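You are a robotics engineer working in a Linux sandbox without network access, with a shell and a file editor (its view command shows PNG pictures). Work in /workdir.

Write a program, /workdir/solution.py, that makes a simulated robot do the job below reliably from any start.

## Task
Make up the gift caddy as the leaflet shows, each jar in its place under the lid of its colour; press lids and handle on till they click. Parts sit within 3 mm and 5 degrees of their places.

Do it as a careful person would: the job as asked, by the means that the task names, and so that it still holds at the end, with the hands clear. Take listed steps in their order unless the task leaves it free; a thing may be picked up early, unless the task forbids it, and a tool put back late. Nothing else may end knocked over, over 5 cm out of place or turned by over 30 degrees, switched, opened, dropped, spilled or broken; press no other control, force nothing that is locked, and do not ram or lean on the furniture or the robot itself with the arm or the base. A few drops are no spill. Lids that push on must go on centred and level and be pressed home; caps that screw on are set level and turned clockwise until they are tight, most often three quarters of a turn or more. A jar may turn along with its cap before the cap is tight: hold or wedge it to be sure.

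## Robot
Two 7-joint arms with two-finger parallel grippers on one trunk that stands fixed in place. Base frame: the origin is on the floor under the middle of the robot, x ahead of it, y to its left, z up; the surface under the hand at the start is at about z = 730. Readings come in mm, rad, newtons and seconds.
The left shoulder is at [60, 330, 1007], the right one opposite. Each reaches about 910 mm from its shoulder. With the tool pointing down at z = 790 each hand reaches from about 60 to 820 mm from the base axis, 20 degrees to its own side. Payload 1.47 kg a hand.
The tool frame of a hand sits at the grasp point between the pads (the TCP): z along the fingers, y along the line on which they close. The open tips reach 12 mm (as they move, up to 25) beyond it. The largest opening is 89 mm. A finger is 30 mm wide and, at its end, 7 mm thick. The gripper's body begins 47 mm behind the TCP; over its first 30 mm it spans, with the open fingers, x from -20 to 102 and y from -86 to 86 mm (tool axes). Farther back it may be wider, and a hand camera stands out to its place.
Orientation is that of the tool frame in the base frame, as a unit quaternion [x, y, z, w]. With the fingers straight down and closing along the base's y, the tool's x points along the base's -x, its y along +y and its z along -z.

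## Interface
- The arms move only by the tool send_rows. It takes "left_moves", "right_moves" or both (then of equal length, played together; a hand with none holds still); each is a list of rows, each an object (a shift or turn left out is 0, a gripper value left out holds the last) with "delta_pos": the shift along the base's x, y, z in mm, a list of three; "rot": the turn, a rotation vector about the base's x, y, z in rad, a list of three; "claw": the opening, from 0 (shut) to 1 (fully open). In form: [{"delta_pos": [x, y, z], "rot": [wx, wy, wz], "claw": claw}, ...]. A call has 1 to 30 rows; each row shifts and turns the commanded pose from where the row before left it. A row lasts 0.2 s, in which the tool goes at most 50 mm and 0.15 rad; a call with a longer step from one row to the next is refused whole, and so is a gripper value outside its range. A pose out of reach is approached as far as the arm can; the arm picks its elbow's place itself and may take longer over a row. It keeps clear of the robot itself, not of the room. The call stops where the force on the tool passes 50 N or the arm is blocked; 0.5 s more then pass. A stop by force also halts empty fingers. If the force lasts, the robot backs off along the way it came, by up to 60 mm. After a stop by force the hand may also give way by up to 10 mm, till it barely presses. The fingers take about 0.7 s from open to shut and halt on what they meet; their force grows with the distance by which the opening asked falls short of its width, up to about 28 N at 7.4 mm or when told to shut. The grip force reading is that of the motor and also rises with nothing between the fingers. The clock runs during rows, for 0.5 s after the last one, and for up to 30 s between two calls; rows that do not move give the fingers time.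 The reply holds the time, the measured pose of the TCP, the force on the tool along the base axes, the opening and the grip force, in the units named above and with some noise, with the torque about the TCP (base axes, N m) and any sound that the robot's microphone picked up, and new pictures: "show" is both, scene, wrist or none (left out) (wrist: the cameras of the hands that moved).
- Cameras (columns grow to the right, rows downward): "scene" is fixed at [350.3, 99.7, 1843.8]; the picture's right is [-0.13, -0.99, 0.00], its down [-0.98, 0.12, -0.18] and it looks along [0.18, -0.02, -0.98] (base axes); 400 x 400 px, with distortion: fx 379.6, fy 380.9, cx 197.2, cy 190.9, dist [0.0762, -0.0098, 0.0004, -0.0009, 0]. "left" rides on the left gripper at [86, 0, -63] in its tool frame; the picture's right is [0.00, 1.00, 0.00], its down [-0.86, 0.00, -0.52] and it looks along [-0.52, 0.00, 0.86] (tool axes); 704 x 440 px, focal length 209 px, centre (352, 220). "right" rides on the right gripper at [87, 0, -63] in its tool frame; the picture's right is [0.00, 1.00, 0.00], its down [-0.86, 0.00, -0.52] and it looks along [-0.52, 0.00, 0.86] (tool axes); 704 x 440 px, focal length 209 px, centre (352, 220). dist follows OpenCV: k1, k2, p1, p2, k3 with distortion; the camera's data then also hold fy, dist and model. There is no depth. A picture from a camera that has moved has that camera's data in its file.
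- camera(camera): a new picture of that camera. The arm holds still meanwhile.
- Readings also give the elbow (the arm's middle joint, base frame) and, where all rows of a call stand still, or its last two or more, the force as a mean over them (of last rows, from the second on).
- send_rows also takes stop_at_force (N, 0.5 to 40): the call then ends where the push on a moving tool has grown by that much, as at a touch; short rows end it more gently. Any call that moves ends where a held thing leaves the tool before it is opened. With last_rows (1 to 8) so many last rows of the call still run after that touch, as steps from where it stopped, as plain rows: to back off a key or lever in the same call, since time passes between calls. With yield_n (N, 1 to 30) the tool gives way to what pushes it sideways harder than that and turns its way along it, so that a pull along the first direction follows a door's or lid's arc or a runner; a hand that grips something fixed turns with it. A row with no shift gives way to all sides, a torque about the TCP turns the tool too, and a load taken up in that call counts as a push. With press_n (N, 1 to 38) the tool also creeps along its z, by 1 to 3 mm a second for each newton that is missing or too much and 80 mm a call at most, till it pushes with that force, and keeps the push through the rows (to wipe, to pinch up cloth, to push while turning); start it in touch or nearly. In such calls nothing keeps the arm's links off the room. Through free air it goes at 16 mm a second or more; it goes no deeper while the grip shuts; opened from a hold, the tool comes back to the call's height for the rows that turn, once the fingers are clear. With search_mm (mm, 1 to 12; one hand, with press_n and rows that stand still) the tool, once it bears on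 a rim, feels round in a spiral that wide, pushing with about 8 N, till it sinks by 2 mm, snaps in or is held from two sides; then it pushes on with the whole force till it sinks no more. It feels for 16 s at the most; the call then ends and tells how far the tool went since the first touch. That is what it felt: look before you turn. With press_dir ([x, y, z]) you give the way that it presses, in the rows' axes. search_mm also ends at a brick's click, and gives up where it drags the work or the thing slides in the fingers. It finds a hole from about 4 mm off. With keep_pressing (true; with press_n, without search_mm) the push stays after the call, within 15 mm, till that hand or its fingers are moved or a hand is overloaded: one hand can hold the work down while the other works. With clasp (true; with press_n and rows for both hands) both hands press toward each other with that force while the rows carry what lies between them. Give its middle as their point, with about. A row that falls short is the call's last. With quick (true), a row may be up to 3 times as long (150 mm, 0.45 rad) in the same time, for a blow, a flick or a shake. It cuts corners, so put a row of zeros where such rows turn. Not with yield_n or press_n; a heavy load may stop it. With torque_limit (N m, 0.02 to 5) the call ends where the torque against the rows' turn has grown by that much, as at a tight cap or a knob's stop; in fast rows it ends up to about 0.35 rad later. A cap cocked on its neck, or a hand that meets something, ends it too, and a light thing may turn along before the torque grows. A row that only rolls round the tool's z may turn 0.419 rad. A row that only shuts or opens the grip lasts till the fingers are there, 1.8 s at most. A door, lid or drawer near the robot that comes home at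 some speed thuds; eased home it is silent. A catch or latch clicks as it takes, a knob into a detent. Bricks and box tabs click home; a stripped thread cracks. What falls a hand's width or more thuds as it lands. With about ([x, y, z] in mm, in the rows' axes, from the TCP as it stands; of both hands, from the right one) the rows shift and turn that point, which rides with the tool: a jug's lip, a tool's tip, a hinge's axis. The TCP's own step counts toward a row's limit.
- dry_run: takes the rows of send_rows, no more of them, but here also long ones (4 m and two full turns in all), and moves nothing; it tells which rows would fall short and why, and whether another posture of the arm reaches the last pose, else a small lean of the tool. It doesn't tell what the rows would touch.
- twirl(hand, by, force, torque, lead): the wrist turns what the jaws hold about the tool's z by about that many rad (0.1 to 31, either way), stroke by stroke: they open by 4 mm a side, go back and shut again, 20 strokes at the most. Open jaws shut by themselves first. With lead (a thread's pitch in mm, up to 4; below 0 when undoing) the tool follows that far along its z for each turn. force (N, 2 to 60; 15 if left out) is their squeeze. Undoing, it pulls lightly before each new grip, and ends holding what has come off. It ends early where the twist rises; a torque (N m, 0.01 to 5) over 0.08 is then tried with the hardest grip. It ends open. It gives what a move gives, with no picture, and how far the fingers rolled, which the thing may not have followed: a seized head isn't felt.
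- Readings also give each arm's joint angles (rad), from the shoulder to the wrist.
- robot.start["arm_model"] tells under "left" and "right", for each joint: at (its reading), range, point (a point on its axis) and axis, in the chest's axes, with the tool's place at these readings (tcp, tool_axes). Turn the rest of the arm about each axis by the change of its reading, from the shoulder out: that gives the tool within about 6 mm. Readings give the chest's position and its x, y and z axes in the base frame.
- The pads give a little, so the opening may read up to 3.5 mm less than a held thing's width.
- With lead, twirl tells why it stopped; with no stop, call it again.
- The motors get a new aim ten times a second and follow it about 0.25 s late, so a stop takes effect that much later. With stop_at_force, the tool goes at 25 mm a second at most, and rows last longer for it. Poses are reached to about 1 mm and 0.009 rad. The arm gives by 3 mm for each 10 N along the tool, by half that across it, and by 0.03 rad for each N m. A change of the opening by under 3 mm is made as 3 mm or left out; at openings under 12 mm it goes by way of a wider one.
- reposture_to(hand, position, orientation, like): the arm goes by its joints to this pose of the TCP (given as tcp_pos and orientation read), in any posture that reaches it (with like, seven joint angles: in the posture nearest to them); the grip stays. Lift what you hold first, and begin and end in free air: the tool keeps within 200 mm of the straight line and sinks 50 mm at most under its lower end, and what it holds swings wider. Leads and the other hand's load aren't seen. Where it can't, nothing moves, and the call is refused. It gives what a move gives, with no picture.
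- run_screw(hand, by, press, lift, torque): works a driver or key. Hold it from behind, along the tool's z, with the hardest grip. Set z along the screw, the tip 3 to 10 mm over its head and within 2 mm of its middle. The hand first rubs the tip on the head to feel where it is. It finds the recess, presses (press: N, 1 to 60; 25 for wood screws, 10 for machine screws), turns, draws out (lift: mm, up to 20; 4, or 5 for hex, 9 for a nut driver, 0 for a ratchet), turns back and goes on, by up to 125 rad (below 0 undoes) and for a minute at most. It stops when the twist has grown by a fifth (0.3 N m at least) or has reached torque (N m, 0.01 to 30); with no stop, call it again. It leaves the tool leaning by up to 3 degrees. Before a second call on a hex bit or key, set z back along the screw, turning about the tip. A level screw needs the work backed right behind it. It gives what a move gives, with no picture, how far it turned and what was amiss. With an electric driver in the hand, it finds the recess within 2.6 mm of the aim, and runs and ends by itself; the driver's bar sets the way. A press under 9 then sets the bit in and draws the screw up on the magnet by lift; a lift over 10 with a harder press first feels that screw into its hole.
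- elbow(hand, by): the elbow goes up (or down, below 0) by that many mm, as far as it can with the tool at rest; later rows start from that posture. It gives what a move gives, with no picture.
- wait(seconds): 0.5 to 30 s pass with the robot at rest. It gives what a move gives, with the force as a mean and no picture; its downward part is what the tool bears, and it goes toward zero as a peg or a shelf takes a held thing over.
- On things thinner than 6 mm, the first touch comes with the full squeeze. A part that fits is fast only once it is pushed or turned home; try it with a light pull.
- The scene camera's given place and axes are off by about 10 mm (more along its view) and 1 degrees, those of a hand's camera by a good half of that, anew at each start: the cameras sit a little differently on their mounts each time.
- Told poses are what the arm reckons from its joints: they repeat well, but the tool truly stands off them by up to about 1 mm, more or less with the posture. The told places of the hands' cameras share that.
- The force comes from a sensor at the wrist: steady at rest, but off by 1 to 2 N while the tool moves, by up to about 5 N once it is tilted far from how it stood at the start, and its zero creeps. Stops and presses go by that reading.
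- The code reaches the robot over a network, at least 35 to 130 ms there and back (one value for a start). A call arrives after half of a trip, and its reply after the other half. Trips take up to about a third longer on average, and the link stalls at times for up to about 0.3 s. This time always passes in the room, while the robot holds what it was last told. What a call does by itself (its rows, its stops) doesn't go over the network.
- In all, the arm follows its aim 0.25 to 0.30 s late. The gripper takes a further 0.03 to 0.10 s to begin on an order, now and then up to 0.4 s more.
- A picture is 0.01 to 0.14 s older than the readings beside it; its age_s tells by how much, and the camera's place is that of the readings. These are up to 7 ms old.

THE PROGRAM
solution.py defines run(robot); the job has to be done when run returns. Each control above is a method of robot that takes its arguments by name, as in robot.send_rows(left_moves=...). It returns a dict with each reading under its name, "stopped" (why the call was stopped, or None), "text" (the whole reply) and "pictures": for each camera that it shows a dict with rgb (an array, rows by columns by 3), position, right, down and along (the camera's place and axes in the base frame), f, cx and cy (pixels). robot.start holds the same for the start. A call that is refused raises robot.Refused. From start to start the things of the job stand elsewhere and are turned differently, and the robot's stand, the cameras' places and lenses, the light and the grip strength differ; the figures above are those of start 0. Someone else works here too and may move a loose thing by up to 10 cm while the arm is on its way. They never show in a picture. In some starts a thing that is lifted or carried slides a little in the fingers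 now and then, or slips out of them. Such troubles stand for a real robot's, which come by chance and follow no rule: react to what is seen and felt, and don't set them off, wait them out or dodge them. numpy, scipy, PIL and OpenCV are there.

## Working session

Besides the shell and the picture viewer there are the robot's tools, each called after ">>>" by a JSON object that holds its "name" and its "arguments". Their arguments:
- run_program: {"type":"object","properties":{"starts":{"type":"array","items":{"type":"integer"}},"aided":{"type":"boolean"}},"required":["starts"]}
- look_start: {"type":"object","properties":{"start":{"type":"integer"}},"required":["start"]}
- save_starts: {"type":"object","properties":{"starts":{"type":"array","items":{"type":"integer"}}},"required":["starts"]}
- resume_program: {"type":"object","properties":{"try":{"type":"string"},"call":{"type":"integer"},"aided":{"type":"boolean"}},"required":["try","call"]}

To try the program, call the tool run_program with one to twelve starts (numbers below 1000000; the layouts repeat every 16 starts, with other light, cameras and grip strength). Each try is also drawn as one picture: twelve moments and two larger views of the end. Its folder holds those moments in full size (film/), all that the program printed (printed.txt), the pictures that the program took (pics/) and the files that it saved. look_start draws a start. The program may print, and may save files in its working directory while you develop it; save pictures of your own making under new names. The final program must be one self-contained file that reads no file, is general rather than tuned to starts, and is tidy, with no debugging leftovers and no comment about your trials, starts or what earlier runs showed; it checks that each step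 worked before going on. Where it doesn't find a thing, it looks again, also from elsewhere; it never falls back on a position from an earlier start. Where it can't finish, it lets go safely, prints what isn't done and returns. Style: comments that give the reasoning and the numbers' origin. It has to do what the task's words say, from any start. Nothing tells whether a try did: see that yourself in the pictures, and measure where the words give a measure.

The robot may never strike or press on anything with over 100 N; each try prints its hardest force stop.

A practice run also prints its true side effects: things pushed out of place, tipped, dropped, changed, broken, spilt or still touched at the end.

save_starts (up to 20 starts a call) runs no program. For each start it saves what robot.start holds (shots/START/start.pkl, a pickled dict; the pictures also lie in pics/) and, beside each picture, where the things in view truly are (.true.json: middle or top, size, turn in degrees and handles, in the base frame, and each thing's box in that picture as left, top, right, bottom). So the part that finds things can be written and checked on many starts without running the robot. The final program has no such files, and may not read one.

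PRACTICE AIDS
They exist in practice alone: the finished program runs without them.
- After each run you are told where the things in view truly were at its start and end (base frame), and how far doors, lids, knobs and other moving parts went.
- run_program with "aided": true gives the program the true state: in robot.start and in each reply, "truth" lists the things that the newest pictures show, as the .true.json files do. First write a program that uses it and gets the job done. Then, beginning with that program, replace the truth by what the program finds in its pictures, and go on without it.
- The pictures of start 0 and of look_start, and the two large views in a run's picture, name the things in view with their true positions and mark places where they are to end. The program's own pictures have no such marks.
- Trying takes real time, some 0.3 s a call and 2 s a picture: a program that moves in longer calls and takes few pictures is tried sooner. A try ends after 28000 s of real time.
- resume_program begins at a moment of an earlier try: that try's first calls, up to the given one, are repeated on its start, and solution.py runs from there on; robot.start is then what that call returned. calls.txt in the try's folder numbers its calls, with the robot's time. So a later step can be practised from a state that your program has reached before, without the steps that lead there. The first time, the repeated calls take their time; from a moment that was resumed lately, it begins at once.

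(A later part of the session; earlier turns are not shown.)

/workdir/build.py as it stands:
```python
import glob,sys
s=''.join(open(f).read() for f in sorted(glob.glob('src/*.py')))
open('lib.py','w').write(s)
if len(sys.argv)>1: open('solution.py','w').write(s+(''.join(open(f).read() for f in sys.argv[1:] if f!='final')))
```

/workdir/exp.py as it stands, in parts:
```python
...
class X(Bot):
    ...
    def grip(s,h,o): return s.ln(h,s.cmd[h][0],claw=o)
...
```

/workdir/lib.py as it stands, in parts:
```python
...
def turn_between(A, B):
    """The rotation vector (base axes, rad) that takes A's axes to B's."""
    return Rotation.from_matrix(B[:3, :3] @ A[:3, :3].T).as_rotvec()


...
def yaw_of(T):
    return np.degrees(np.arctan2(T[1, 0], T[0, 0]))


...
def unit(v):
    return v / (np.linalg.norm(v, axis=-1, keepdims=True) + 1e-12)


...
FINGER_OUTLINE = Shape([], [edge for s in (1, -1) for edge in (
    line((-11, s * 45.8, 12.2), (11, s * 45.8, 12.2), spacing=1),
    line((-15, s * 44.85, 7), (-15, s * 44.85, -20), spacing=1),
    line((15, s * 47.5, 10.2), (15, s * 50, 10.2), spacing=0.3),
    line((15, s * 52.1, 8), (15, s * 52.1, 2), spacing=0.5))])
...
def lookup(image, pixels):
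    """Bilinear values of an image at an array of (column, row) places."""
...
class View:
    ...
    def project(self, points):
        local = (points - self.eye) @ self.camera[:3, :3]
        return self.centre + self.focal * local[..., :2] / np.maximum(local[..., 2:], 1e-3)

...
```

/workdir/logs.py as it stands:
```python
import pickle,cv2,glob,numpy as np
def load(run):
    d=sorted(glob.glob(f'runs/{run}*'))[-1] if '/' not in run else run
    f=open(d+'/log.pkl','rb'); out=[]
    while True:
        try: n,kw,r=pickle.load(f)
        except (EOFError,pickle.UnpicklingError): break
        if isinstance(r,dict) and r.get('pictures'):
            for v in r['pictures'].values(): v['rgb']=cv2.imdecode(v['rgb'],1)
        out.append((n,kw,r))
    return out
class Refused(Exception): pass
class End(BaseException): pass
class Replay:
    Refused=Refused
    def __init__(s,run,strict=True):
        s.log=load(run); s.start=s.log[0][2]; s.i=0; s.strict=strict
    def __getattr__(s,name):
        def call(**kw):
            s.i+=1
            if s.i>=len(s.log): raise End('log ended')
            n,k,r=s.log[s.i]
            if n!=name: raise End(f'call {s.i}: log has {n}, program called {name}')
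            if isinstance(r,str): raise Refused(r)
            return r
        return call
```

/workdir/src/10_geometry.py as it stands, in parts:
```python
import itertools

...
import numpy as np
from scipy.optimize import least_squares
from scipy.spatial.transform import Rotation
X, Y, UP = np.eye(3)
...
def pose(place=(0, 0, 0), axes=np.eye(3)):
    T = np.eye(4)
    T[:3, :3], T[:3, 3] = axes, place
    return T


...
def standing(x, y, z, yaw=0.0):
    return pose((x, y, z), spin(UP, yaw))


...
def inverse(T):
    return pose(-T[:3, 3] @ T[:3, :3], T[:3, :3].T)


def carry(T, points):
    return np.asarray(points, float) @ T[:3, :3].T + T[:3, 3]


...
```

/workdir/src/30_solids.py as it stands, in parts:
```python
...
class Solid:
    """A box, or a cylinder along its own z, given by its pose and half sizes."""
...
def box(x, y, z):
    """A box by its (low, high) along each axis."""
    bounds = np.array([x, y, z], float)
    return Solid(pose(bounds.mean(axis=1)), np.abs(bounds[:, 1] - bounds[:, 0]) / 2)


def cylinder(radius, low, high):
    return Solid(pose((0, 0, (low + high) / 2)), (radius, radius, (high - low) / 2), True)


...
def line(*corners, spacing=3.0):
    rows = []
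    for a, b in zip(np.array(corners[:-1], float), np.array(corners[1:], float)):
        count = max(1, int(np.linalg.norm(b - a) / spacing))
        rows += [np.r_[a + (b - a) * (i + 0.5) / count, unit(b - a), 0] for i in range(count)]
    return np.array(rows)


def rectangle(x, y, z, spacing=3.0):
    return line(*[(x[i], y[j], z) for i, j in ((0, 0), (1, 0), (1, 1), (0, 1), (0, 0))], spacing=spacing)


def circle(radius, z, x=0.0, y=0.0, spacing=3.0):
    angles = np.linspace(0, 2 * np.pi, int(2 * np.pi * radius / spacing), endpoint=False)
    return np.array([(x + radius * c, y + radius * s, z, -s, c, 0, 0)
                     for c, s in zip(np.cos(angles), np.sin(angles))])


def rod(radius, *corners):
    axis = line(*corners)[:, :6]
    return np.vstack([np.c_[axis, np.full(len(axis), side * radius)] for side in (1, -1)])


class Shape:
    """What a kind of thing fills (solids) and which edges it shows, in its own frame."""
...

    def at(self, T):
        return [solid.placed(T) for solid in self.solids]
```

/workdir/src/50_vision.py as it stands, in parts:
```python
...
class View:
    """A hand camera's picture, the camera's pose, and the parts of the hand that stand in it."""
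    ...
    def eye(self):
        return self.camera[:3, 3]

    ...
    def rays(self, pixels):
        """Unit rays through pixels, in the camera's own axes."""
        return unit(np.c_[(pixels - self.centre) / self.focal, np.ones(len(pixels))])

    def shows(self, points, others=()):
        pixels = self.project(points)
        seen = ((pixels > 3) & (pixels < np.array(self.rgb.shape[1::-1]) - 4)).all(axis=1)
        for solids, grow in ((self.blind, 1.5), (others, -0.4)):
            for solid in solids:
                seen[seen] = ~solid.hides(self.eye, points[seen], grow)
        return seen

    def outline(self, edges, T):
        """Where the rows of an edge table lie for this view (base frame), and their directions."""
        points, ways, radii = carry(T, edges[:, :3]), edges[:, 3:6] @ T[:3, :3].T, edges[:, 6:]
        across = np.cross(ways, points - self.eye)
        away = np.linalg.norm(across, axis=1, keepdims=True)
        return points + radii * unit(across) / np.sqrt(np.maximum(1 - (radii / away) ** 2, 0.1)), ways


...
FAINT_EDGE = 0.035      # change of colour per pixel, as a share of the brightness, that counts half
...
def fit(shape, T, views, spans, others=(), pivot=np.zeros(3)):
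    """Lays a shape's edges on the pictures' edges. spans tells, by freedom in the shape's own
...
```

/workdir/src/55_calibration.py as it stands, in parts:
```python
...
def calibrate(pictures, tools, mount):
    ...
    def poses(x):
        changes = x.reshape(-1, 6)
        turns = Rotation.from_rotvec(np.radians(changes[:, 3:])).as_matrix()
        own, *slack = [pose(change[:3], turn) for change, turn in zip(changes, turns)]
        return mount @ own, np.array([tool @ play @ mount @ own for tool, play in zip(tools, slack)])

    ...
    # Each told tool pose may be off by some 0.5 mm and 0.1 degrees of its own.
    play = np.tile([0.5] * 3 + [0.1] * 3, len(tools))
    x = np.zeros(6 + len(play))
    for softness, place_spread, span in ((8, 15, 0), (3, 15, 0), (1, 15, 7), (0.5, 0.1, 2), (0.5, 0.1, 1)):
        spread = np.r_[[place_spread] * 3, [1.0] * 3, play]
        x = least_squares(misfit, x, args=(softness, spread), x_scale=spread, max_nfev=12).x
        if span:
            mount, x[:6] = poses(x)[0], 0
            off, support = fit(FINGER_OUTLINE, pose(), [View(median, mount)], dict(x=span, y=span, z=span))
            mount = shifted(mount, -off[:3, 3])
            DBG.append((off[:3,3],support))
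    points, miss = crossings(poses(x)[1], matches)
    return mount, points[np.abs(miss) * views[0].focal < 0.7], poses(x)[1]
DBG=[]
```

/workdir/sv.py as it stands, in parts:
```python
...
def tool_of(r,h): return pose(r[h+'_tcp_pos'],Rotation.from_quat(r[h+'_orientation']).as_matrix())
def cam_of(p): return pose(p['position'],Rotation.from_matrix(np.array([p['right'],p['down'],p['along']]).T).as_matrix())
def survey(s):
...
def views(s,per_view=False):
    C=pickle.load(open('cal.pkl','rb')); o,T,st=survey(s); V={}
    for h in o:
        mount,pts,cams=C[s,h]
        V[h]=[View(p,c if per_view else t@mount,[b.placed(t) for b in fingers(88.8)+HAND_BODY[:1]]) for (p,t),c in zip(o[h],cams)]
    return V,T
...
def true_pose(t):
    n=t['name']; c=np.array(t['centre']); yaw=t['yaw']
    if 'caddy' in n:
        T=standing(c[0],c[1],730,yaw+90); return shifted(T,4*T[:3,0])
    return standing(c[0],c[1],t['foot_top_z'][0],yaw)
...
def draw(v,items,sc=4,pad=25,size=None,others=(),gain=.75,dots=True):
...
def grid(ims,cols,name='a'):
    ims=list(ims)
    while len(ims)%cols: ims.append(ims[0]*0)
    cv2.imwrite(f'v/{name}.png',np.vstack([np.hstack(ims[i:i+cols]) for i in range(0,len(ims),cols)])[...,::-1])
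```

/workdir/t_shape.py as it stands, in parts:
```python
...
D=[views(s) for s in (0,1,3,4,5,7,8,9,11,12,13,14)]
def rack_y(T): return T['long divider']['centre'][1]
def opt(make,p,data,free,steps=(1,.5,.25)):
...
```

View /workdir/v/a.png

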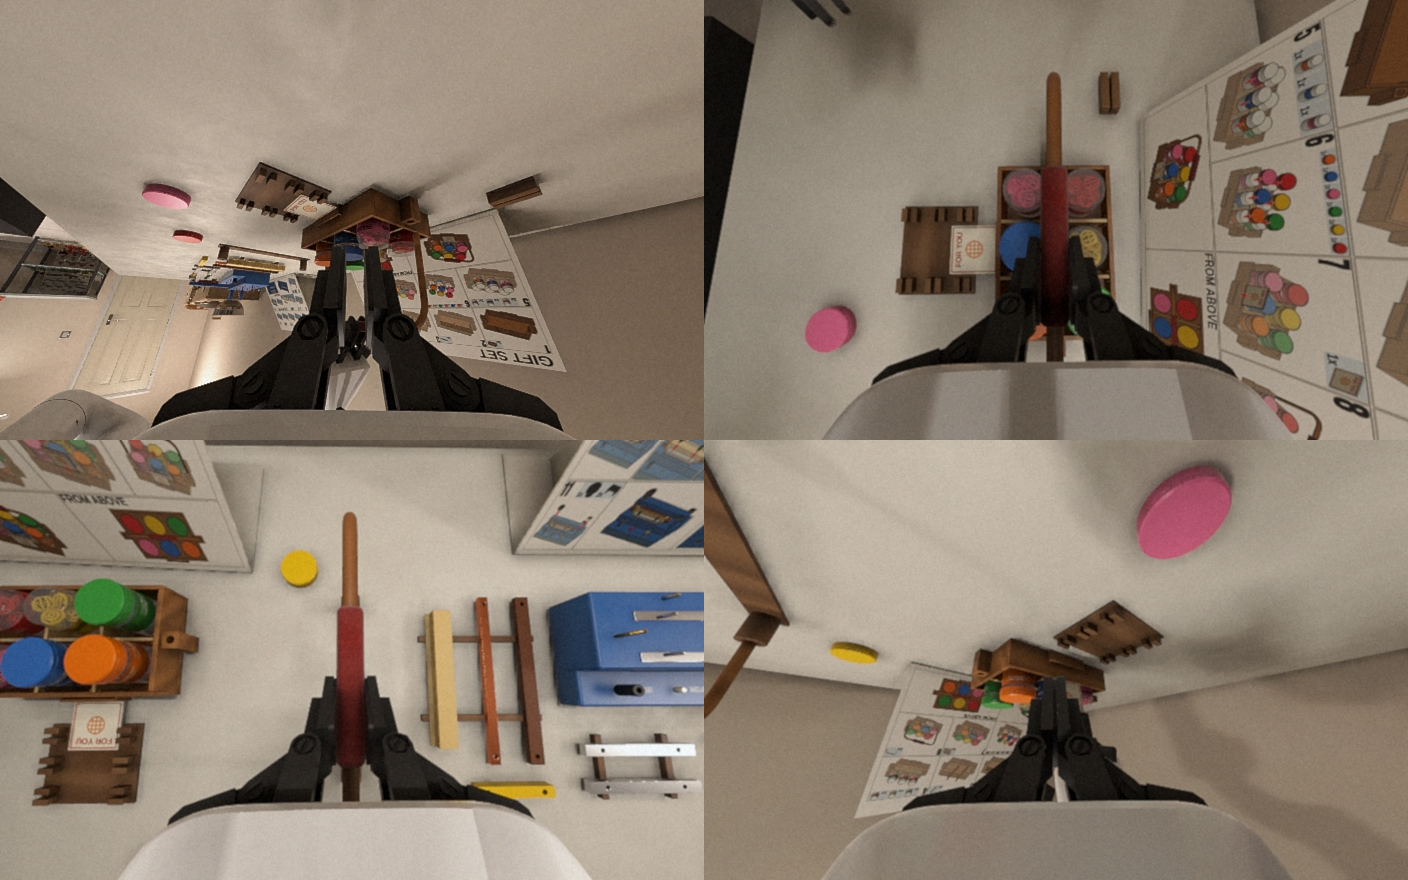

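```bash
cd /workdir && python - <<'E'
s=open('src/55_calibration.py').read()
s=s.replace("            DBG.append((off[:3,3],support))\n","").replace("DBG=[]\n","").replace(", poses(x)[1]\n","\n").replace("off, support = fit(FINGER_OUTLINE, pose(), [View(median, mount)], dict(x=span, y=span, z=span))","off = fit(FINGER_OUTLINE, pose(), [View(median, mount)], dict(x=span, y=span, z=span))[0]")
open('src/55_calibration.py','w').write(s)
E
cat > src/35_kit.py <<'E'


# ---------------------------------------------------------------- the kit
# Each thing's frame has its origin in the middle of its underside, z up. Flat parts and the handle
# run along their x. The caddy's x points away from its card pocket. Sizes are measured on the parts.

TABLE = 730.0
STAND_FLOOR = 4.0       # dividers, card and handle wait in stands, this far above the table


def plate(length, thick, height, notches=(), from_top=True, printed=()):
    """A flat part on edge; each notch is 5 mm wide and reaches half way through its height."""
    a, b = length / 2, thick / 2
    ends = [-a] + [x + side * 2.5 for x in notches for side in (-1, 1)] + [a]
    cut, whole = (height, 0) if from_top else (0, height)
    edges = [line((x, -b, z), (x, b, z), spacing=1) for x in (-a, a) for z in (0, height)]
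    for y in (-b, b):
        edges += [line((-a, y, cut), (-a, y, whole), (a, y, whole), (a, y, cut))]
        edges += [line((x0, y, cut), (x1, y, cut)) for x0, x1 in zip(ends[::2], ends[1::2])]
        edges += [line((x, y, cut), (x, y, height / 2)) for x in ends[1:-1]]
    return Shape([box((-a, a), (-b, b), (0, height))], edges + list(printed))


def block(x, y, z):
    """A box with all its edges."""
    posts = [line((i, j, z[0]), (i, j, z[1])) for i in x for j in y]
    return Shape([box(x, y, z)], posts + [rectangle(x, y, level) for level in z])


LONG_DIVIDER = plate(210, 4, 40, (-36, 36))
SHORT_DIVIDER = plate(138, 4, 40, (0,), from_top=False)
CARD = plate(70, 3, 68)                         # printed on its -y face
CARD_STAND = block((-30, 30), (-12, 12), (-STAND_FLOOR, 14.5))

FLOOR, RIM = 6.0, 46.0                          # heights of the caddy's floor and of its walls
SOCKET_Y, SOCKET_TOP = 123.0, 40.0
POCKET = Shape([box((-84, -76), (-40, 40), (0, 20))],
               [line((-76, -40, z), (-84, -40, z), (-84, 40, z), (-76, 40, z)) for z in (0, 20)])
CADDY = Shape(
    [box((-76, 76), (-112, 112), (0, FLOOR))]
    + [box((s * 70, s * 76), (-112, 112), (0, RIM)) for s in (1, -1)]
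    + [box((-76, 76), (s * 106, s * 112), (0, RIM)) for s in (1, -1)]
    + [box((-11, 11), (s * 112, s * 134), (0, SOCKET_TOP)) for s in (1, -1)],
    [rectangle((-76, 76), (-112, 112), RIM), rectangle((-70, 70), (-106, 106), RIM),
     rectangle((-76, 76), (-112, 112), 0, spacing=6)]
    + [line((x, y, 0), (x, y, RIM)) for x in (-76, 76) for y in (-112, 112)]
    + [line((-11, s * 112, SOCKET_TOP), (-11, s * 134, SOCKET_TOP), (11, s * 134, SOCKET_TOP),
            (11, s * 112, SOCKET_TOP)) for s in (1, -1)]
    + [circle(5.8, SOCKET_TOP, y=s * SOCKET_Y) for s in (1, -1)])

JAR_RADIUS, JAR_HEIGHT = 27.2, 70.0
BAND = (31.0, 56.5)                             # the coloured label round the clear jar
JAR = Shape([cylinder(JAR_RADIUS, 0, 58), cylinder(24.3, 58, JAR_HEIGHT)],
            [circle(JAR_RADIUS, BAND[0]), circle(JAR_RADIUS, BAND[1]), circle(24.3, JAR_HEIGHT, spacing=2),
             rod(JAR_RADIUS, (0, 0, BAND[0]), (0, 0, BAND[1]))])

# A lid is 58 by 14 mm; its edges are rounded, so its outline lies a little inside that.
LID_HEIGHT = 14.0
LID = Shape([cylinder(28.2, 0, 13)], [circle(28.8, 12.8, spacing=2), circle(28.3, 0)])


def bow(span=SOCKET_Y, height=136.5, bend=34.5, wire=4.8, grip=(43, 8.5)):
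    """The handle: a bent rod with a thicker grip (half length, radius) in its middle."""
    arc = [(span - bend + bend * np.cos(a), 0, height - bend + bend * np.sin(a)) for a in np.linspace(0, np.pi / 2, 5)]
    half = np.array([(span, 0, 0), *arc, (grip[0], 0, height)])
    sides = half, half * (-1, 1, 1)
    solids = [tube(wire, a, b) for side in sides for a, b in zip(side, side[1:])]
    edges = [rod(wire, *side) for side in sides] + [circle(wire, 0, x=side[0, 0], spacing=1.5) for side in sides]
    ends = sides[0][-1], sides[1][-1]
    rims = [np.array([(*(end + grip[1] * (c * Y + s * UP)), 0, -s, c, 0) for c, s in ring(20)]) for end in ends]
    return Shape(solids + [tube(grip[1], *ends)], edges + rims + [rod(grip[1], *ends)])


HANDLE = bow()
HANDLE_STAND = Shape(
    [box((-140, 140), (-15, 15), (-STAND_FLOOR, 0))] + [tube(12, (x, 0, 0), (x, 0, 35.5)) for x in (-123, 123)],
    [rectangle((-140, 140), (-15, 15), -2)] + [circle(11.8, 35.5, x=x) for x in (-123, 123)])
E
python - <<'E'
s=open('/workdir/src/30_solids.py').read()
s=s.replace('''    return Solid(pose((0, 0, (low + high) / 2)), (radius, radius, (high - low) / 2), True)
''','''    return tube(radius, (0, 0, low), (0, 0, high))


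def tube(radius, a, b):
    """A cylinder from point a to point b."""
    way = np.subtract(b, a, dtype=float)
    axes = Rotation.align_vectors([way], [UP])[0].as_matrix()
    return Solid(pose(a + way / 2, axes), (radius, radius, np.linalg.norm(way) / 2), True)


def ring(count):
    """Cosines and sines of angles spread evenly round a circle."""
    angles = np.linspace(0, 2 * np.pi, count, endpoint=False)
    return np.c_[np.cos(angles), np.sin(angles)]
''')
s=s.replace('''    angles = np.linspace(0, 2 * np.pi, int(2 * np.pi * radius / spacing), endpoint=False)
    return np.array([(x + radius * c, y + radius * s, z, -s, c, 0, 0)
                     for c, s in zip(np.cos(angles), np.sin(angles))])
''','''    count = int(2 * np.pi * radius / spacing)
    return np.array([(x + radius * c, y + radius * s, z, -s, c, 0, 0) for c, s in ring(count)])
''')
s=s.replace('''    def at(self, T):''','''    def __add__(self, other):
        return Shape(self.solids + other.solids, [self.edges, other.edges])

    def at(self, T):''')
open('/workdir/src/30_solids.py','w').write(s)
s=open('/workdir/src/50_vision.py').read()
s=s.replace('''    def outline(self, edges, T):''','''    @functools.cached_property
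    def clear(self):
        """1 at each pixel that the hand leaves free, else 0."""
        rows, columns = self.rgb.shape[:2]
        pixels = np.mgrid[2:rows:4, 2:columns:4][::-1].reshape(2, -1).T
        free = self.shows(carry(self.camera, 400 * self.rays(pixels))).reshape(rows // 4, -1)
        return cv2.resize(cv2.erode(free.astype(np.float32), None), (columns, rows))

    def outline(self, edges, T):''')
open('/workdir/src/50_vision.py','w').write(s)
s=open('/workdir/src/10_geometry.py').read()
s=s.replace("import itertools","import functools\nimport itertools").replace("from scipy.optimize","from scipy import fft\nfrom scipy.optimize")
open('/workdir/src/10_geometry.py','w').write(s)
E
cat > src/60_search.py <<'E'


# ---------------------------------------------------------------- searching the table

class Plan:
    """A part of the table as if seen from straight above. Each view is laid onto a level plane;
    only the edges that truly lie at that plane's height fall on each other in all of them."""

    CELL = 2.0

    def __init__(self, views, low, high):
        self.views, self.corner = views, np.array(low, float)
        self.size = tuple(int(n) for n in (np.array(high) - low) / self.CELL)
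        self.places = np.dstack(np.meshgrid(*[np.arange(n) for n in self.size])) * self.CELL + self.corner
        self.edges = functools.cache(self.edges)

    def laid(self, view, z):
        """The view's colours on the plane, and how sharply it sees each cell (0: not at all)."""
        lens = np.array([[view.focal, 0, view.centre[0]], [0, view.focal, view.centre[1]], [0, 0, 1]])
        cells = np.array([[self.CELL, 0, self.corner[0]], [0, self.CELL, self.corner[1]], [0, 0, z], [0, 0, 1]])
        warp = lens @ inverse(view.camera)[:3] @ cells
        colours, clear = (cv2.warpPerspective(image, warp, self.size, flags=cv2.INTER_LINEAR | cv2.WARP_INVERSE_MAP)
                          for image in (view.smooth, view.clear))
        height, aside = view.eye[2] - z, self.places - view.eye[:2]
        ahead = aside @ view.camera[:2, 2] > height * view.camera[2, 2]
        # The solid angle under which the camera sees a cell, scaled to 1 for 300 mm straight below.
        angle = 300 ** 2 * max(height, 0) / ((aside ** 2).sum(axis=2) + height ** 2) ** 1.5
        return colours, (clear * ahead * angle).astype(np.float32)

    def edges(self, z):
        """For each cell a complex number: its size tells how clear an edge lies there at this
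        height, its angle is twice the edge's direction, so that dark and light sides count alike."""
        total, weights = 0, 0.05
        for view in self.views:
            colours, weight = self.laid(view, z)
            dx, dy = (cv2.Sobel(colours, -1, *order, scale=1 / 8) for order in ((1, 0), (0, 1)))
            doubled = ((dy - 1j * dx) ** 2).sum(axis=2)
            strength = np.sqrt(np.abs(doubled)) / (np.linalg.norm(colours, axis=2) + 60)
            total = total + weight * doubled / (np.abs(doubled) + 1e-6) * strength / (strength + FAINT_EDGE)
            weights = weights + weight
        return total / weights

    def places_for(self, shape, base, levels, yaws, count):
        """The likeliest poses of a shape that stands at height base, judged by its level edges
        at the given heights above that."""
        padded = [fft.next_fast_len(n + 80) for n in self.size[::-1]]
        fields = [fft.fft2(self.edges(base + level), padded) for level in levels]
        rows = [shape.edges[(np.abs(shape.edges[:, 2] - level) < 1) & (np.abs(shape.edges[:, 5]) < 0.1)]
                for level in levels]
        scores = []
        for yaw in yaws:
            spectrum = 0
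            for field, edges in zip(fields, rows):
                ways = (edges[:, 3] + 1j * edges[:, 4]) * np.exp(1j * np.radians(yaw))
                points = (edges[:, 0] + 1j * edges[:, 1]) * np.exp(1j * np.radians(yaw)) + 1j * ways * edges[:, 6]
                stencil = np.zeros(padded, np.complex64)
                cells = [np.rint(part / self.CELL).astype(int) for part in (points.imag, points.real)]
                np.add.at(stencil, tuple(cells), ways ** 2 / len(ways) / len(levels))
                spectrum = spectrum + field * np.conj(fft.fft2(stencil))
            scores.append(fft.ifft2(spectrum).real[:self.size[1], :self.size[0]].astype(np.float32))
        best, turn = np.max(scores, axis=0), np.argmax(scores, axis=0)
        peaks = np.argwhere((best == cv2.dilate(best, np.ones((13, 13)))) & (best > 0.03))
        peaks = sorted(map(tuple, peaks), key=lambda cell: -best[cell])[:count]
        return [(standing(*self.places[cell], base, yaws[turn[cell]]),best[cell]) for cell in peaks]
E
python build.py; cat > t_search.py <<'E'
from sv import *
import sys,time
np.set_printoptions(precision=2,suppress=True,linewidth=170)
K=[('caddy',CADDY,730,(46,),range(0,180,3),3),('long',LONG_DIVIDER,734,(40,),range(0,180,3),4),('short',SHORT_DIVIDER,734,(40,),range(0,180,4),8),
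('card',CARD+CARD_STAND,734,(68,14.5),range(0,180,6),6),('handle',HANDLE+HANDLE_STAND,734,(136.5,35.5,-2),range(0,180,3),3),('cracker',JAR,730,(70,56.5,31),(0,),10),('lid',LID,730,(12.8,),(0,),10)]
for s in map(int,sys.argv[1:]):
    V,T=views(s); V=V['left']+V['right']; P=Plan(V,(280,-560),(1000,640)); print('== start',s)
    if not any('handle' in n for n in T): T['handle']=dict(name='handle',centre=[660,T['long divider']['centre'][1]-370,0],yaw=0,foot_top_z=[734])
    for name,sh,base,lv,yaws,cnt in K:
        t=time.time(); c=P.places_for(sh,base,lv,yaws,cnt); t1=time.time()-t; out=[]
        for G,sc in c:
            F,sup=fit(sh,G,V,dict(x=5,y=5,yaw=3) if len(yaws)>1 else dict(x=5,y=5))
            d=min([np.linalg.norm((true_pose(t)-F)[:2,3]) for n,t in T.items() if name in n] or [999])
            out.append(f"{sc:.2f}/{sup:.2f}"+(f"*{d:.1f}" if d<8 else ''))
        print(f'{name:7s} {t1:.1f}s {time.time()-t-t1:.1f}s',' '.join(out))
E
python t_search.py 0 2 5
```

```text
== start 0
caddy   0.9s 0.7s 0.73/0.77*0.6 0.43/0.44 0.38/0.37
long    0.6s 0.4s 0.73/0.58 0.69/0.61*1.1 0.63/0.47 0.63/0.45
short   0.2s 0.7s 0.69/0.57 0.69/0.55 0.67/0.75*0.4 0.67/0.52 0.67/0.52 0.64/0.61*0.9 0.62/0.60 0.61/0.60
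card    0.8s 0.4s 0.44/0.19 0.43/0.57*0.9 0.43/0.24 0.42/0.30 0.41/0.30 0.41/0.34
handle  1.3s 0.6s 0.58/0.76*0.7 0.41/0.41 0.28/0.17
cracker 0.8s 0.6s 0.52/0.66*0.1 0.50/0.60*0.2 0.49/0.58*0.7 0.49/0.60*0.9 0.46/0.56*0.9 0.44/0.54*0.6 0.26/0.12 0.22/0.14 0.20/0.31 0.20/0.11
lid     0.3s 0.5s 0.78/0.78*0.2 0.78/0.79*1.7 0.74/0.81*1.6 0.74/0.68*0.5 0.73/0.71*1.0 0.68/0.69*0.6 0.33/0.34 0.31/0.33 0.31/0.31 0.29/0.29
== start 2
caddy   0.8s 0.6s 0.69/0.65*0.5 0.27/0.25 0.25/0.22
long    0.5s 0.4s 0.70/0.42 0.70/0.60*0.2 0.64/0.46 0.57/0.35
short   0.2s 0.7s 0.68/0.41 0.68/0.37 0.67/0.37 0.67/0.37 0.66/0.74*0.7 0.65/0.62*0.7 0.64/0.47 0.62/0.46
card    0.8s 0.3s 0.44/0.54*0.2 0.43/0.26 0.43/0.25 0.42/0.24 0.42/0.27 0.41/0.25
handle  1.4s 0.5s 0.58/0.79*0.5 0.42/0.43 0.28/0.24
cracker 0.8s 0.6s 0.52/0.58*1.0 0.51/0.61*0.8 0.48/0.54*0.8 0.46/0.60*1.1 0.41/0.56*1.0 0.36/0.51*0.1 0.29/0.22 0.22/0.08 0.21/0.34 0.20/0.26
lid     0.3s 0.5s 0.75/0.67*1.1 0.74/0.77*1.0 0.73/0.64 0.66/0.61*1.3 0.64/0.61*0.6 0.57/0.64*1.1 0.38/0.30 0.31/0.30 0.31/0.32 0.31/0.34
== start 5
caddy   0.8s 0.6s 0.71/0.67*0.4 0.37/0.32 0.34/0.27
long    0.6s 0.5s 0.73/0.51 0.69/0.60*0.7 0.61/0.39 0.61/0.43
short   0.2s 0.7s 0.69/0.52 0.68/0.50 0.68/0.43 0.63/0.60*0.9 0.62/0.74*0.2 0.61/0.44 0.61/0.56 0.60/0.16
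card    0.8s 0.4s 0.45/0.57*0.9 0.43/0.17 0.42/0.22 0.41/0.29 0.41/0.31 0.40/0.31
handle  1.4s 0.7s 0.60/0.75*0.4 0.45/0.42 0.42/0.41
cracker 0.9s 0.6s 0.49/0.54*0.2 0.48/0.51*0.6 0.45/0.46*0.8 0.40/0.53*0.8 0.39/0.50*0.9 0.38/0.47*1.1 0.22/0.13 0.21/0.06 0.20/0.13 0.20/0.26
lid     0.3s 0.6s 0.78/0.82*0.2 0.76/0.81*1.3 0.76/0.71*0.3 0.76/0.80*1.1 0.76/0.79 0.69/0.65*1.0 0.36/0.26 0.33/0.26 0.32/0.24 0.28/0.22
```

```bash
cd /workdir && python - <<'E'
s=open('/workdir/src/30_solids.py').read()
s=s.replace('''    def at(self, T):''','''    def moved(self, T):
        edges = np.c_[carry(T, self.edges[:, :3]), self.edges[:, 3:6] @ T[:3, :3].T, self.edges[:, 6]]
        return Shape(self.at(T), [edges])

    def at(self, T):''')
open('/workdir/src/30_solids.py','w').write(s)
s=open('/workdir/src/35_kit.py').read()
s=s.replace('''CARD = plate''','''RACK = Shape([box((-65, 65), (-55, 55), (-STAND_FLOOR, 0))]
             + [box((s * 40, s * 62), (-52, 52), (0, 14)) for s in (1, -1)], [rectangle((-65, 65), (-55, 55), -2)])
RACK_SLOTS = (LONG_DIVIDER, pose((0, 40, 0))), (SHORT_DIVIDER, pose()), (SHORT_DIVIDER, pose((0, -40, 0)))
CARD = plate''')
open('/workdir/src/35_kit.py','w').write(s)
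E
python build.py; cat > t_search.py <<'E'
from sv import *
import sys,time
np.set_printoptions(precision=2,suppress=True,linewidth=170)
FULL=sum((sh.moved(T) for sh,T in RACK_SLOTS),RACK)
K=[('rack',FULL,734,(40,-2),range(0,360,3),2),('card',CARD+CARD_STAND,734,(68,14.5,-4),range(0,180,6),6)]
for s in map(int,sys.argv[1:]):
    V,T=views(s); V=V['left']+V['right']; P=Plan(V,(280,-560),(1000,640))
    T['rack']=dict(name='rack',centre=[550,T['long divider']['centre'][1],0],yaw=-90,foot_top_z=[734])
    o=[]
    for name,sh,base,lv,yaws,cnt in K:
        t=time.time(); c=P.places_for(sh,base,lv,yaws,cnt); t1=time.time()-t; out=[]
        for G,sc in c:
            F,sup=fit(sh,G,V,dict(x=5,y=5,yaw=3) if len(yaws)>1 else dict(x=5,y=5))
            d=min([np.linalg.norm((true_pose(t)-F)[:2,3]) for n,t in T.items() if name in n] or [999])
            out.append(f"{sc:.2f}/{sup:.2f}"+(f"*{d:.1f},{yaw_of(F):.0f}" if d<8 else ''))
        o.append(' '.join(out))
    C=true_pose(T['gift caddy'])
    sup=[fit(POCKET,C@standing(0,0,0,a),V,dict(x=1,y=1),CADDY.at(C))[1] for a in (0,180)]
    print(s,' | '.join(o),'| pocket',np.round(sup,2))
E
python t_search.py 0 1 2 3 4 5 6 7 8 9 10 11 12 13 14
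```

```text
0 0.61/0.71*0.3,-90 0.43/0.44 | 0.40/0.57*0.9,89 0.40/0.36 0.40/0.34 0.35/0.25 0.34/0.22 0.33/0.22 | pocket [0.71 0.  ]
1 0.61/0.65*0.3,-90 0.40/0.37 | 0.44/0.54*1.6,90 0.36/0.29 0.35/0.29 0.35/0.21 0.33/0.19 0.33/0.27 | pocket [0.52 0.02]
2 0.62/0.70*0.6,-90 0.37/0.41 | 0.45/0.54*0.2,90 0.39/0.38 0.37/0.26 0.35/0.22 0.35/0.25 0.35/0.27 | pocket [0.89 0.63]
3 0.61/0.76*0.4,-90 0.43/0.47 | 0.46/0.62*0.5,90 0.41/0.34 0.40/0.34 0.38/0.29 0.36/0.39 0.35/0.32 | pocket [0.7  0.93]
4 0.62/0.78*0.4,-90 0.42/0.45 | 0.40/0.30 0.39/0.30 0.37/0.53*1.0,89 0.37/0.30 0.36/0.27 0.36/0.27 | pocket [0.65 0.  ]
5 0.60/0.70*0.2,-90 0.43/0.41 | 0.45/0.58*1.0,89 0.40/0.31 0.39/0.33 0.36/0.33 0.35/0.15 0.34/0.18 | pocket [0.68 0.  ]
6 0.61/0.80*0.1,-90 0.36/0.44 | 0.45/0.62*1.1,90 0.41/0.40 0.41/0.39 0.38/0.38 0.36/0.32 0.34/0.42 | pocket [0.72 0.09]
7 0.62/0.65*0.5,-90 0.39/0.44 | 0.45/0.62*1.7,87 0.42/0.37 0.42/0.37 0.39/0.31 0.39/0.39 0.38/0.38 | pocket [0.56 0.03]
8 0.61/0.79*0.7,-90 0.36/0.41 | 0.43/0.57*0.8,90 0.39/0.34 0.38/0.33 0.37/0.35 0.36/0.32 0.34/0.42 | pocket [0.69 0.  ]
9 0.64/0.74*0.4,-90 0.35/0.37 | 0.45/0.70*0.6,90 0.37/0.35 0.36/0.33 0.35/0.31 0.35/0.34 0.34/0.22 | pocket [0.68 0.03]
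10 0.61/0.71*0.2,-90 0.44/0.44 | 0.41/0.34 0.41/0.35 0.39/0.57*2.1,90 0.37/0.37 0.36/0.17 0.35/0.30 | pocket [0.73 0.9 ]
11 0.61/0.72*0.9,-90 0.39/0.43 | 0.42/0.56*2.4,91 0.39/0.30 0.37/0.32 0.35/0.26 0.35/0.24 0.35/0.24 | pocket [0.77 0.  ]
12 0.61/0.81*0.6,-90 0.38/0.44 | 0.42/0.66*1.9,90 0.41/0.39 0.41/0.39 0.39/0.39 0.34/0.33 0.34/0.23 | pocket [0.79 0.95]
13 0.59/0.74*1.0,-90 0.34/0.39 | 0.39/0.63*1.5,90 0.37/0.34 0.37/0.36 0.36/0.36 0.35/0.36 0.34/0.24 | pocket [0.57 0.02]
14 0.62/0.70*0.3,-90 0.39/0.39 | 0.43/0.57*0.7,89 0.41/0.33 0.40/0.33 0.35/0.27 0.33/0.14 0.33/0.25 | pocket [0.57 0.04]
```

```bash
cd /workdir && cat > t_tmp.py <<'E'
from sv import *
ims=[]
for s in (2,3,12):
    V,T=views(s); C=true_pose(T['gift caddy'])
    if s==2: C=C@standing(0,0,0,180)
    for v in (V['left'][2],V['left'][3],V['left'][6],V['right'][6]):
        ims.append(draw(v,[(POCKET,C)],size=340,pad=30,dots=(v is V['left'][3])))
grid(ims,4)
E
python t_tmp.py
```

```text
(no output)
```

View /workdir/v/a.png

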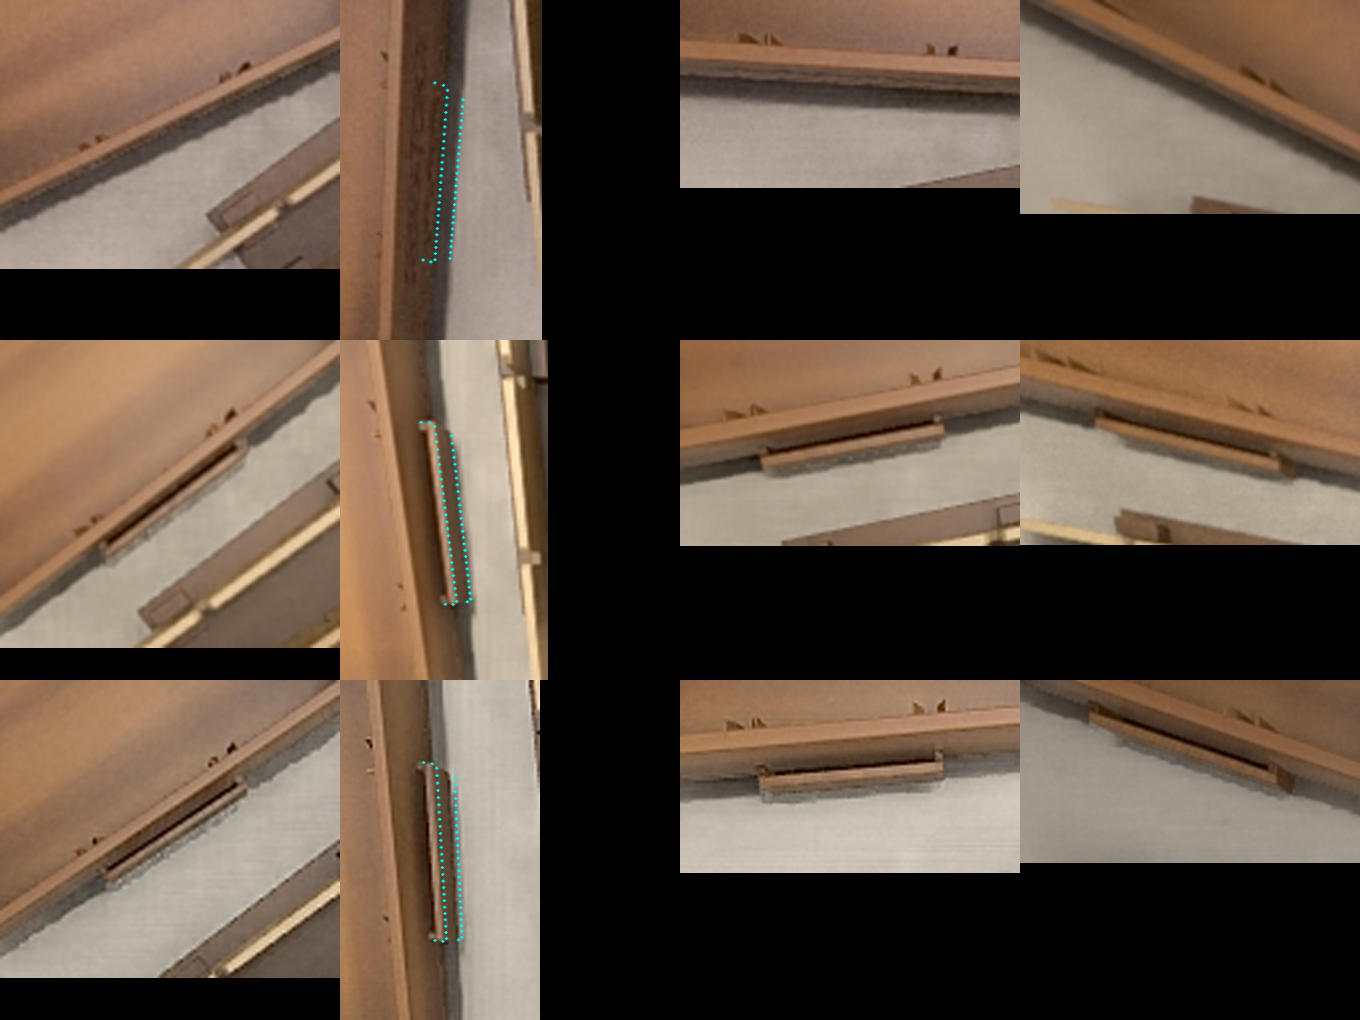

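```bash
cd /workdir && cat > t_tmp.py <<'E'
from sv import *
np.set_printoptions(precision=2,suppress=True,linewidth=170)
def pocket_sign(C,views):
    spots=np.array([[(x,y,20) for x in(-79,-82.5,-85)] for y in (-80,-60,60,80,-25,-8,8,25)],float); o=[]
    for v in views:
        p=carry(C,spots)
        if v.shows(p.reshape(-1,3),CADDY.at(C)).all():
            c=lookup(v.smooth,v.project(p)); a,b=c[:4].mean(0),c[4:].mean(0)
            o.append(np.linalg.norm(a-b)/np.linalg.norm(a))
    return np.array(o)
def printed(C,views):
    spots=np.array([(x,-2,z) for x in np.arange(-28,29,2) for z in np.arange(22,62,2)],float); o=[]
    for v in views:
        p=carry(C,spots); way=unit(v.eye-C[:3,3])@-C[:3,1]
        if way>0.25 and v.shows(p).all():
            c=lookup(v.smooth,v.project(p)).sum(1); o.append(c.std()/c.mean())
    return np.array(o)
for s in range(15):
    V,T=views(s); V=V['left']+V['right']; C=true_pose(T['gift caddy'])
    a,b=pocket_sign(C,V),pocket_sign(C@standing(0,0,0,180),V)
    K=true_pose(T['gift card'])
    print(s,len(a),np.median(a).round(2) if len(a) else '-',a.max(initial=0).round(2),'|',b,'| card',printed(K,V),printed(K@standing(0,0,0,180),V))
E
python t_tmp.py
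```

```text
0 9 0.37 0.59 | [] | card [0.16 0.12 0.12 0.16 0.16 0.19] []
1 9 0.59 0.87 | [] | card [0.14 0.11 0.16 0.15 0.12] []
2 1 0.32 0.32 | [0.09 0.11 0.09 0.09 0.07 0.02 0.04 0.03] | card [0.2  0.13 0.14 0.16 0.21 0.17 0.11] []
3 9 0.5 0.86 | [] | card [0.17 0.12 0.13 0.16 0.18 0.13] []
4 8 0.5 0.7 | [] | card [0.15 0.16 0.15 0.13 0.19 0.15 0.16] []
5 9 0.38 0.56 | [] | card [0.15 0.14 0.12 0.19 0.15 0.15] []
6 8 0.54 0.73 | [] | card [0.14 0.15 0.13 0.16 0.16 0.14] []
7 9 0.57 1.17 | [] | card [0.16 0.16 0.13 0.18 0.22 0.18 0.13] []
8 9 0.37 0.65 | [] | card [0.18 0.12 0.13 0.18 0.21 0.17 0.2 ] []
9 8 0.72 0.86 | [] | card [0.19 0.17 0.12 0.13] []
10 10 0.47 0.81 | [] | card [0.16 0.14 0.13 0.16 0.16 0.13] []
11 11 0.44 0.61 | [] | card [0.14 0.11 0.12 0.15 0.12] []
12 8 0.33 0.45 | [] | card [0.19 0.13 0.16 0.18 0.21 0.19 0.15] []
13 8 0.6 0.86 | [] | card [0.19 0.16 0.18 0.17] []
14 8 0.55 0.7 | [0.02] | card [0.14 0.11 0.13 0.15 0.18 0.15 0.12] []
```

```bash
cd /workdir && cat > t_tmp.py <<'E'
from sv import *
from scipy.spatial import cKDTree
np.set_printoptions(precision=2,suppress=True,linewidth=170)
C=pickle.load(open('cal.pkl','rb')); ims=[]
for s in range(15):
    V,T=views(s); V=V['left']+V['right']; P=Plan(V,(280,-700),(1100,800))
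    prof=P.edges(730).real[:,30:330].mean(1); ys=P.places[:,0,1]; k=np.argmax(prof*(ys>380)); ry=T['long divider']['centre'][1]
    print(s,'edge',ys[k]-ry,prof[k].round(2),'next',np.max(prof*(ys>380)*(abs(ys-ys[k])>30)).round(2),len(C[s,'left'][1]),len(C[s,'right'][1]))
    if s in (2,7,12):
        L=[P.laid(v,730) for v in V]; im=(sum(c*w[...,None]**3 for c,w in L)/(sum(w**3 for c,w in L)[...,None]+1e-9)).astype(np.uint8).copy()
        p=np.vstack([C[s,h][1] for h in('left','right')]); p=p[p[:,2]>742]
        n=cKDTree(p).query(p,7)[0][:,-1]
        for q,d in zip(p,n): cv2.circle(im,(int((q[0]-280)/2),int((q[1]+700)/2)),1,(0,255,0) if d<15 else (255,0,0),-1)
        ims.append(im[::-1])
grid(ims,3)
E
python t_tmp.py
```

```text
0 edge 448.0 0.69 next 0.09 365 324
1 edge 448.0 0.65 next 0.11 507 286
2 edge 448.0 0.71 next 0.1 348 361
3 edge 448.0 0.71 next 0.13 469 421
4 edge 448.0 0.74 next 0.1 222 374
5 edge 450.0 0.62 next 0.08 593 255
6 edge 450.0 0.64 next 0.11 384 185
7 edge 448.0 0.66 next 0.12 357 378
8 edge 448.0 0.63 next 0.12 467 225
9 edge 448.0 0.61 next 0.12 335 269
10 edge 450.0 0.65 next 0.07 310 476
11 edge 448.0 0.51 next 0.1 573 175
12 edge 450.0 0.73 next 0.07 271 276
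13 edge 448.0 0.53 next 0.08 186 274
14 edge 448.0 0.68 next 0.13 617 311
```

View /workdir/v/a.png

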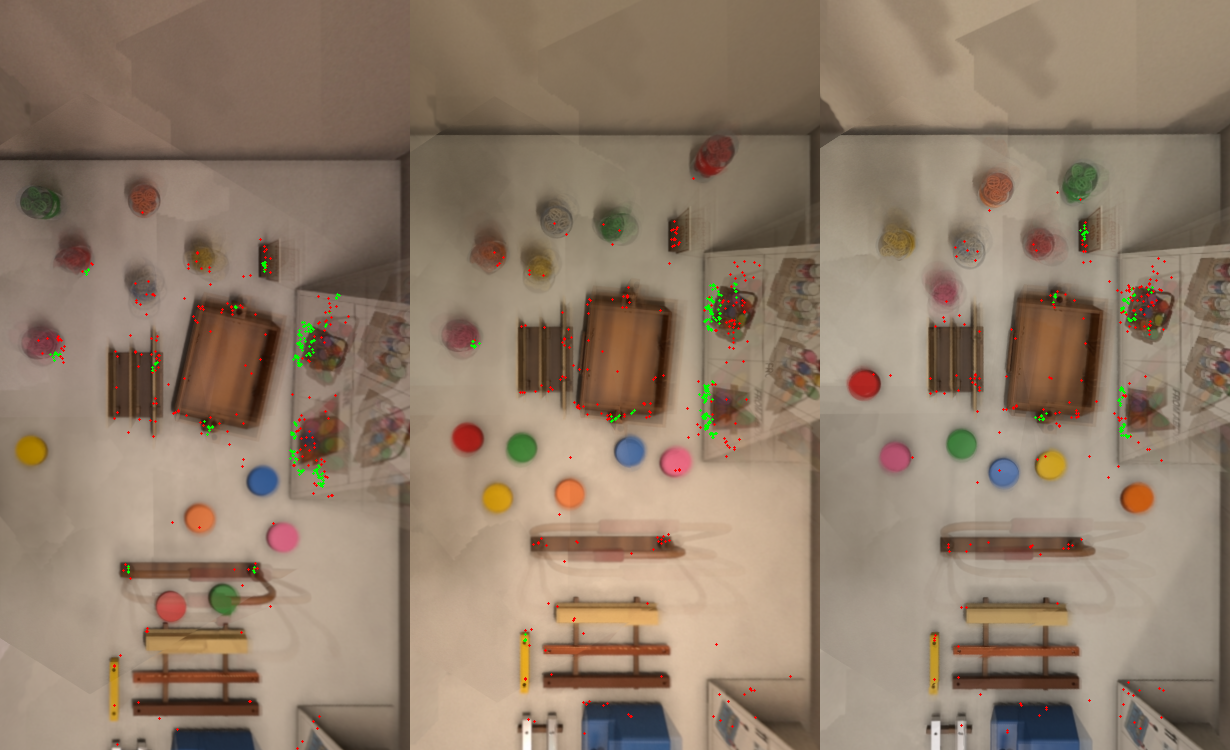

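```bash
cd /workdir && cat > t_tmp.py <<'E'
from sv import *
np.set_printoptions(precision=3,suppress=True,linewidth=170)
o,T,st=survey(3); M=inverse(tool_of(st,'left'))@cam_of(st['pictures']['left'])
print({k:v for k,v in st['pictures']['left'].items() if k!='rgb'}); print([k for k in st]); print(st['left_tcp_pos'],st['left_orientation'],st['arm_model']['left']['range'])
for p,t in o['left']:
    t2=cam_of(p)@inverse(M); print((t2-t)[:3,3],np.degrees(turn_between(t,t2)))
L=logs.load('011_start3'); print({k:v for k,v in L[3][2].items() if k not in('pictures','truth','text')})
src=open('t_shape.py').read().split("def bend")[0]; exec(src)
def LF(w,lean,h,z0): 
    top=np.array([np.sin(np.radians(lean))*h,0,np.cos(np.radians(lean))*h]); a=np.array([0,-w,z0]); b=np.array([0,w,z0])
    return Shape([],[line(a+top,a,b,b+top,spacing=6)])
data=[(standing(870,rack_y(T),730),V['right']+V['left']) for V,T in D[:6]]
for lean in (10,15): p=opt(LF,dict(w=210,lean=lean,h=300,z0=2),data,dict(x=6,y=6),(2,1,.5))
ims=[draw(v,[(LF(**p),data[1][0])],size=450) for v in (data[1][1][1],data[1][1][8],data[1][1][11])]
grid(ims,3)
E
python t_tmp.py
```

```text
{'position': array([ 377.3,  295.5, 1079.4]), 'right': array([ 0.001,  1.   , -0.   ]), 'down': array([ 0.856, -0.   ,  0.517]), 'along': array([ 0.517, -0.001, -0.856]), 'f': 209.1, 'cx': 352.0, 'cy': 220.0, 'age_s': 0.026}
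['stopped', 'text', 't', 'left_tcp_pos', 'left_orientation', 'left_force', 'left_wrist_torque', 'left_opening', 'left_finger_force', 'left_joint angles', 'left_elbow', 'right_tcp_pos', 'right_orientation', 'right_force', 'right_wrist_torque', 'right_opening', 'right_finger_force', 'right_joint angles', 'right_elbow', 'chest position', 'chest axes', 'truth', 'pictures', 'arm_model']
[463.4, 295.1, 1015.7] [0.0, 1.0, 0.0, 0.0] [[-3.05433, 3.05433], [-2.02458, 2.05949], [-3.05433, 3.05433], [-0.05236, 3.15905], [-3.05433, 3.05433], [-1.65806, 3.10669], [-3.05433, 3.05433]]
[0.159 0.593 0.051] [-0.006 -0.025 -0.052]
[0.621 2.061 0.021] [ 0.118  0.066 -0.113]
[0.333 0.412 0.287] [-0.055 -0.001  0.086]
[0.089 0.08  0.06 ] [0.006 0.032 0.12 ]
[0.108 0.859 0.419] [ 0.018 -0.079 -0.09 ]
[ 0.394  0.402 -0.073] [-0.052  0.059  0.062]
[0.209 1.004 0.118] [-0.09  -0.016  0.093]
{'stopped': None, 't': 9.3, 'left_tcp_pos': [517.8, 250.1, 992.2], 'left_orientation': [0.966, 0.0, 0.259, 0.002], 'left_force': [0.2, -0.2, 0.0], 'left_wrist_torque': [0.04, 0.05, 0.06], 'left_opening': 88.8, 'left_finger_force': 0.0, 'left_joint angles': [-0.127, -0.36, 0.321, 2.519, 0.031, 0.449, 0.176], 'left_elbow': [6.0, 306.0, 1299.0], 'right_tcp_pos': [420.1, -280.1, 999.7], 'right_orientation': [0.996, 0.0, 0.087, -0.001], 'right_force': [0.3, 0.0, -0.1], 'right_wrist_torque': [0.02, 0.01, 0.0], 'right_opening': 88.8, 'right_finger_force': 0.0, 'right_joint angles': [0.148, -0.52, 0.002, 2.478, -0.028, 1.012, 0.162], 'right_elbow': [-38.9, -345.0, 1287.0], 'chest position': [0.1, -0.2, 1007.1], 'chest axes': [[1.0, -0.0001, 0.0], [0.0001, 1.0, 0.0001], [0.0, -0.0001, 1.0]]}
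{'w': 210, 'lean': 10.5, 'h': 300.5, 'z0': 2} 0.384 [-4.31  0.46  0.  ] [2.72 2.41 0.  ]
{'w': 210, 'lean': 30, 'h': 303.5, 'z0': 2} 0.43 [-4.27 -0.71  0.  ] [2.71 2.97 0.  ]
```

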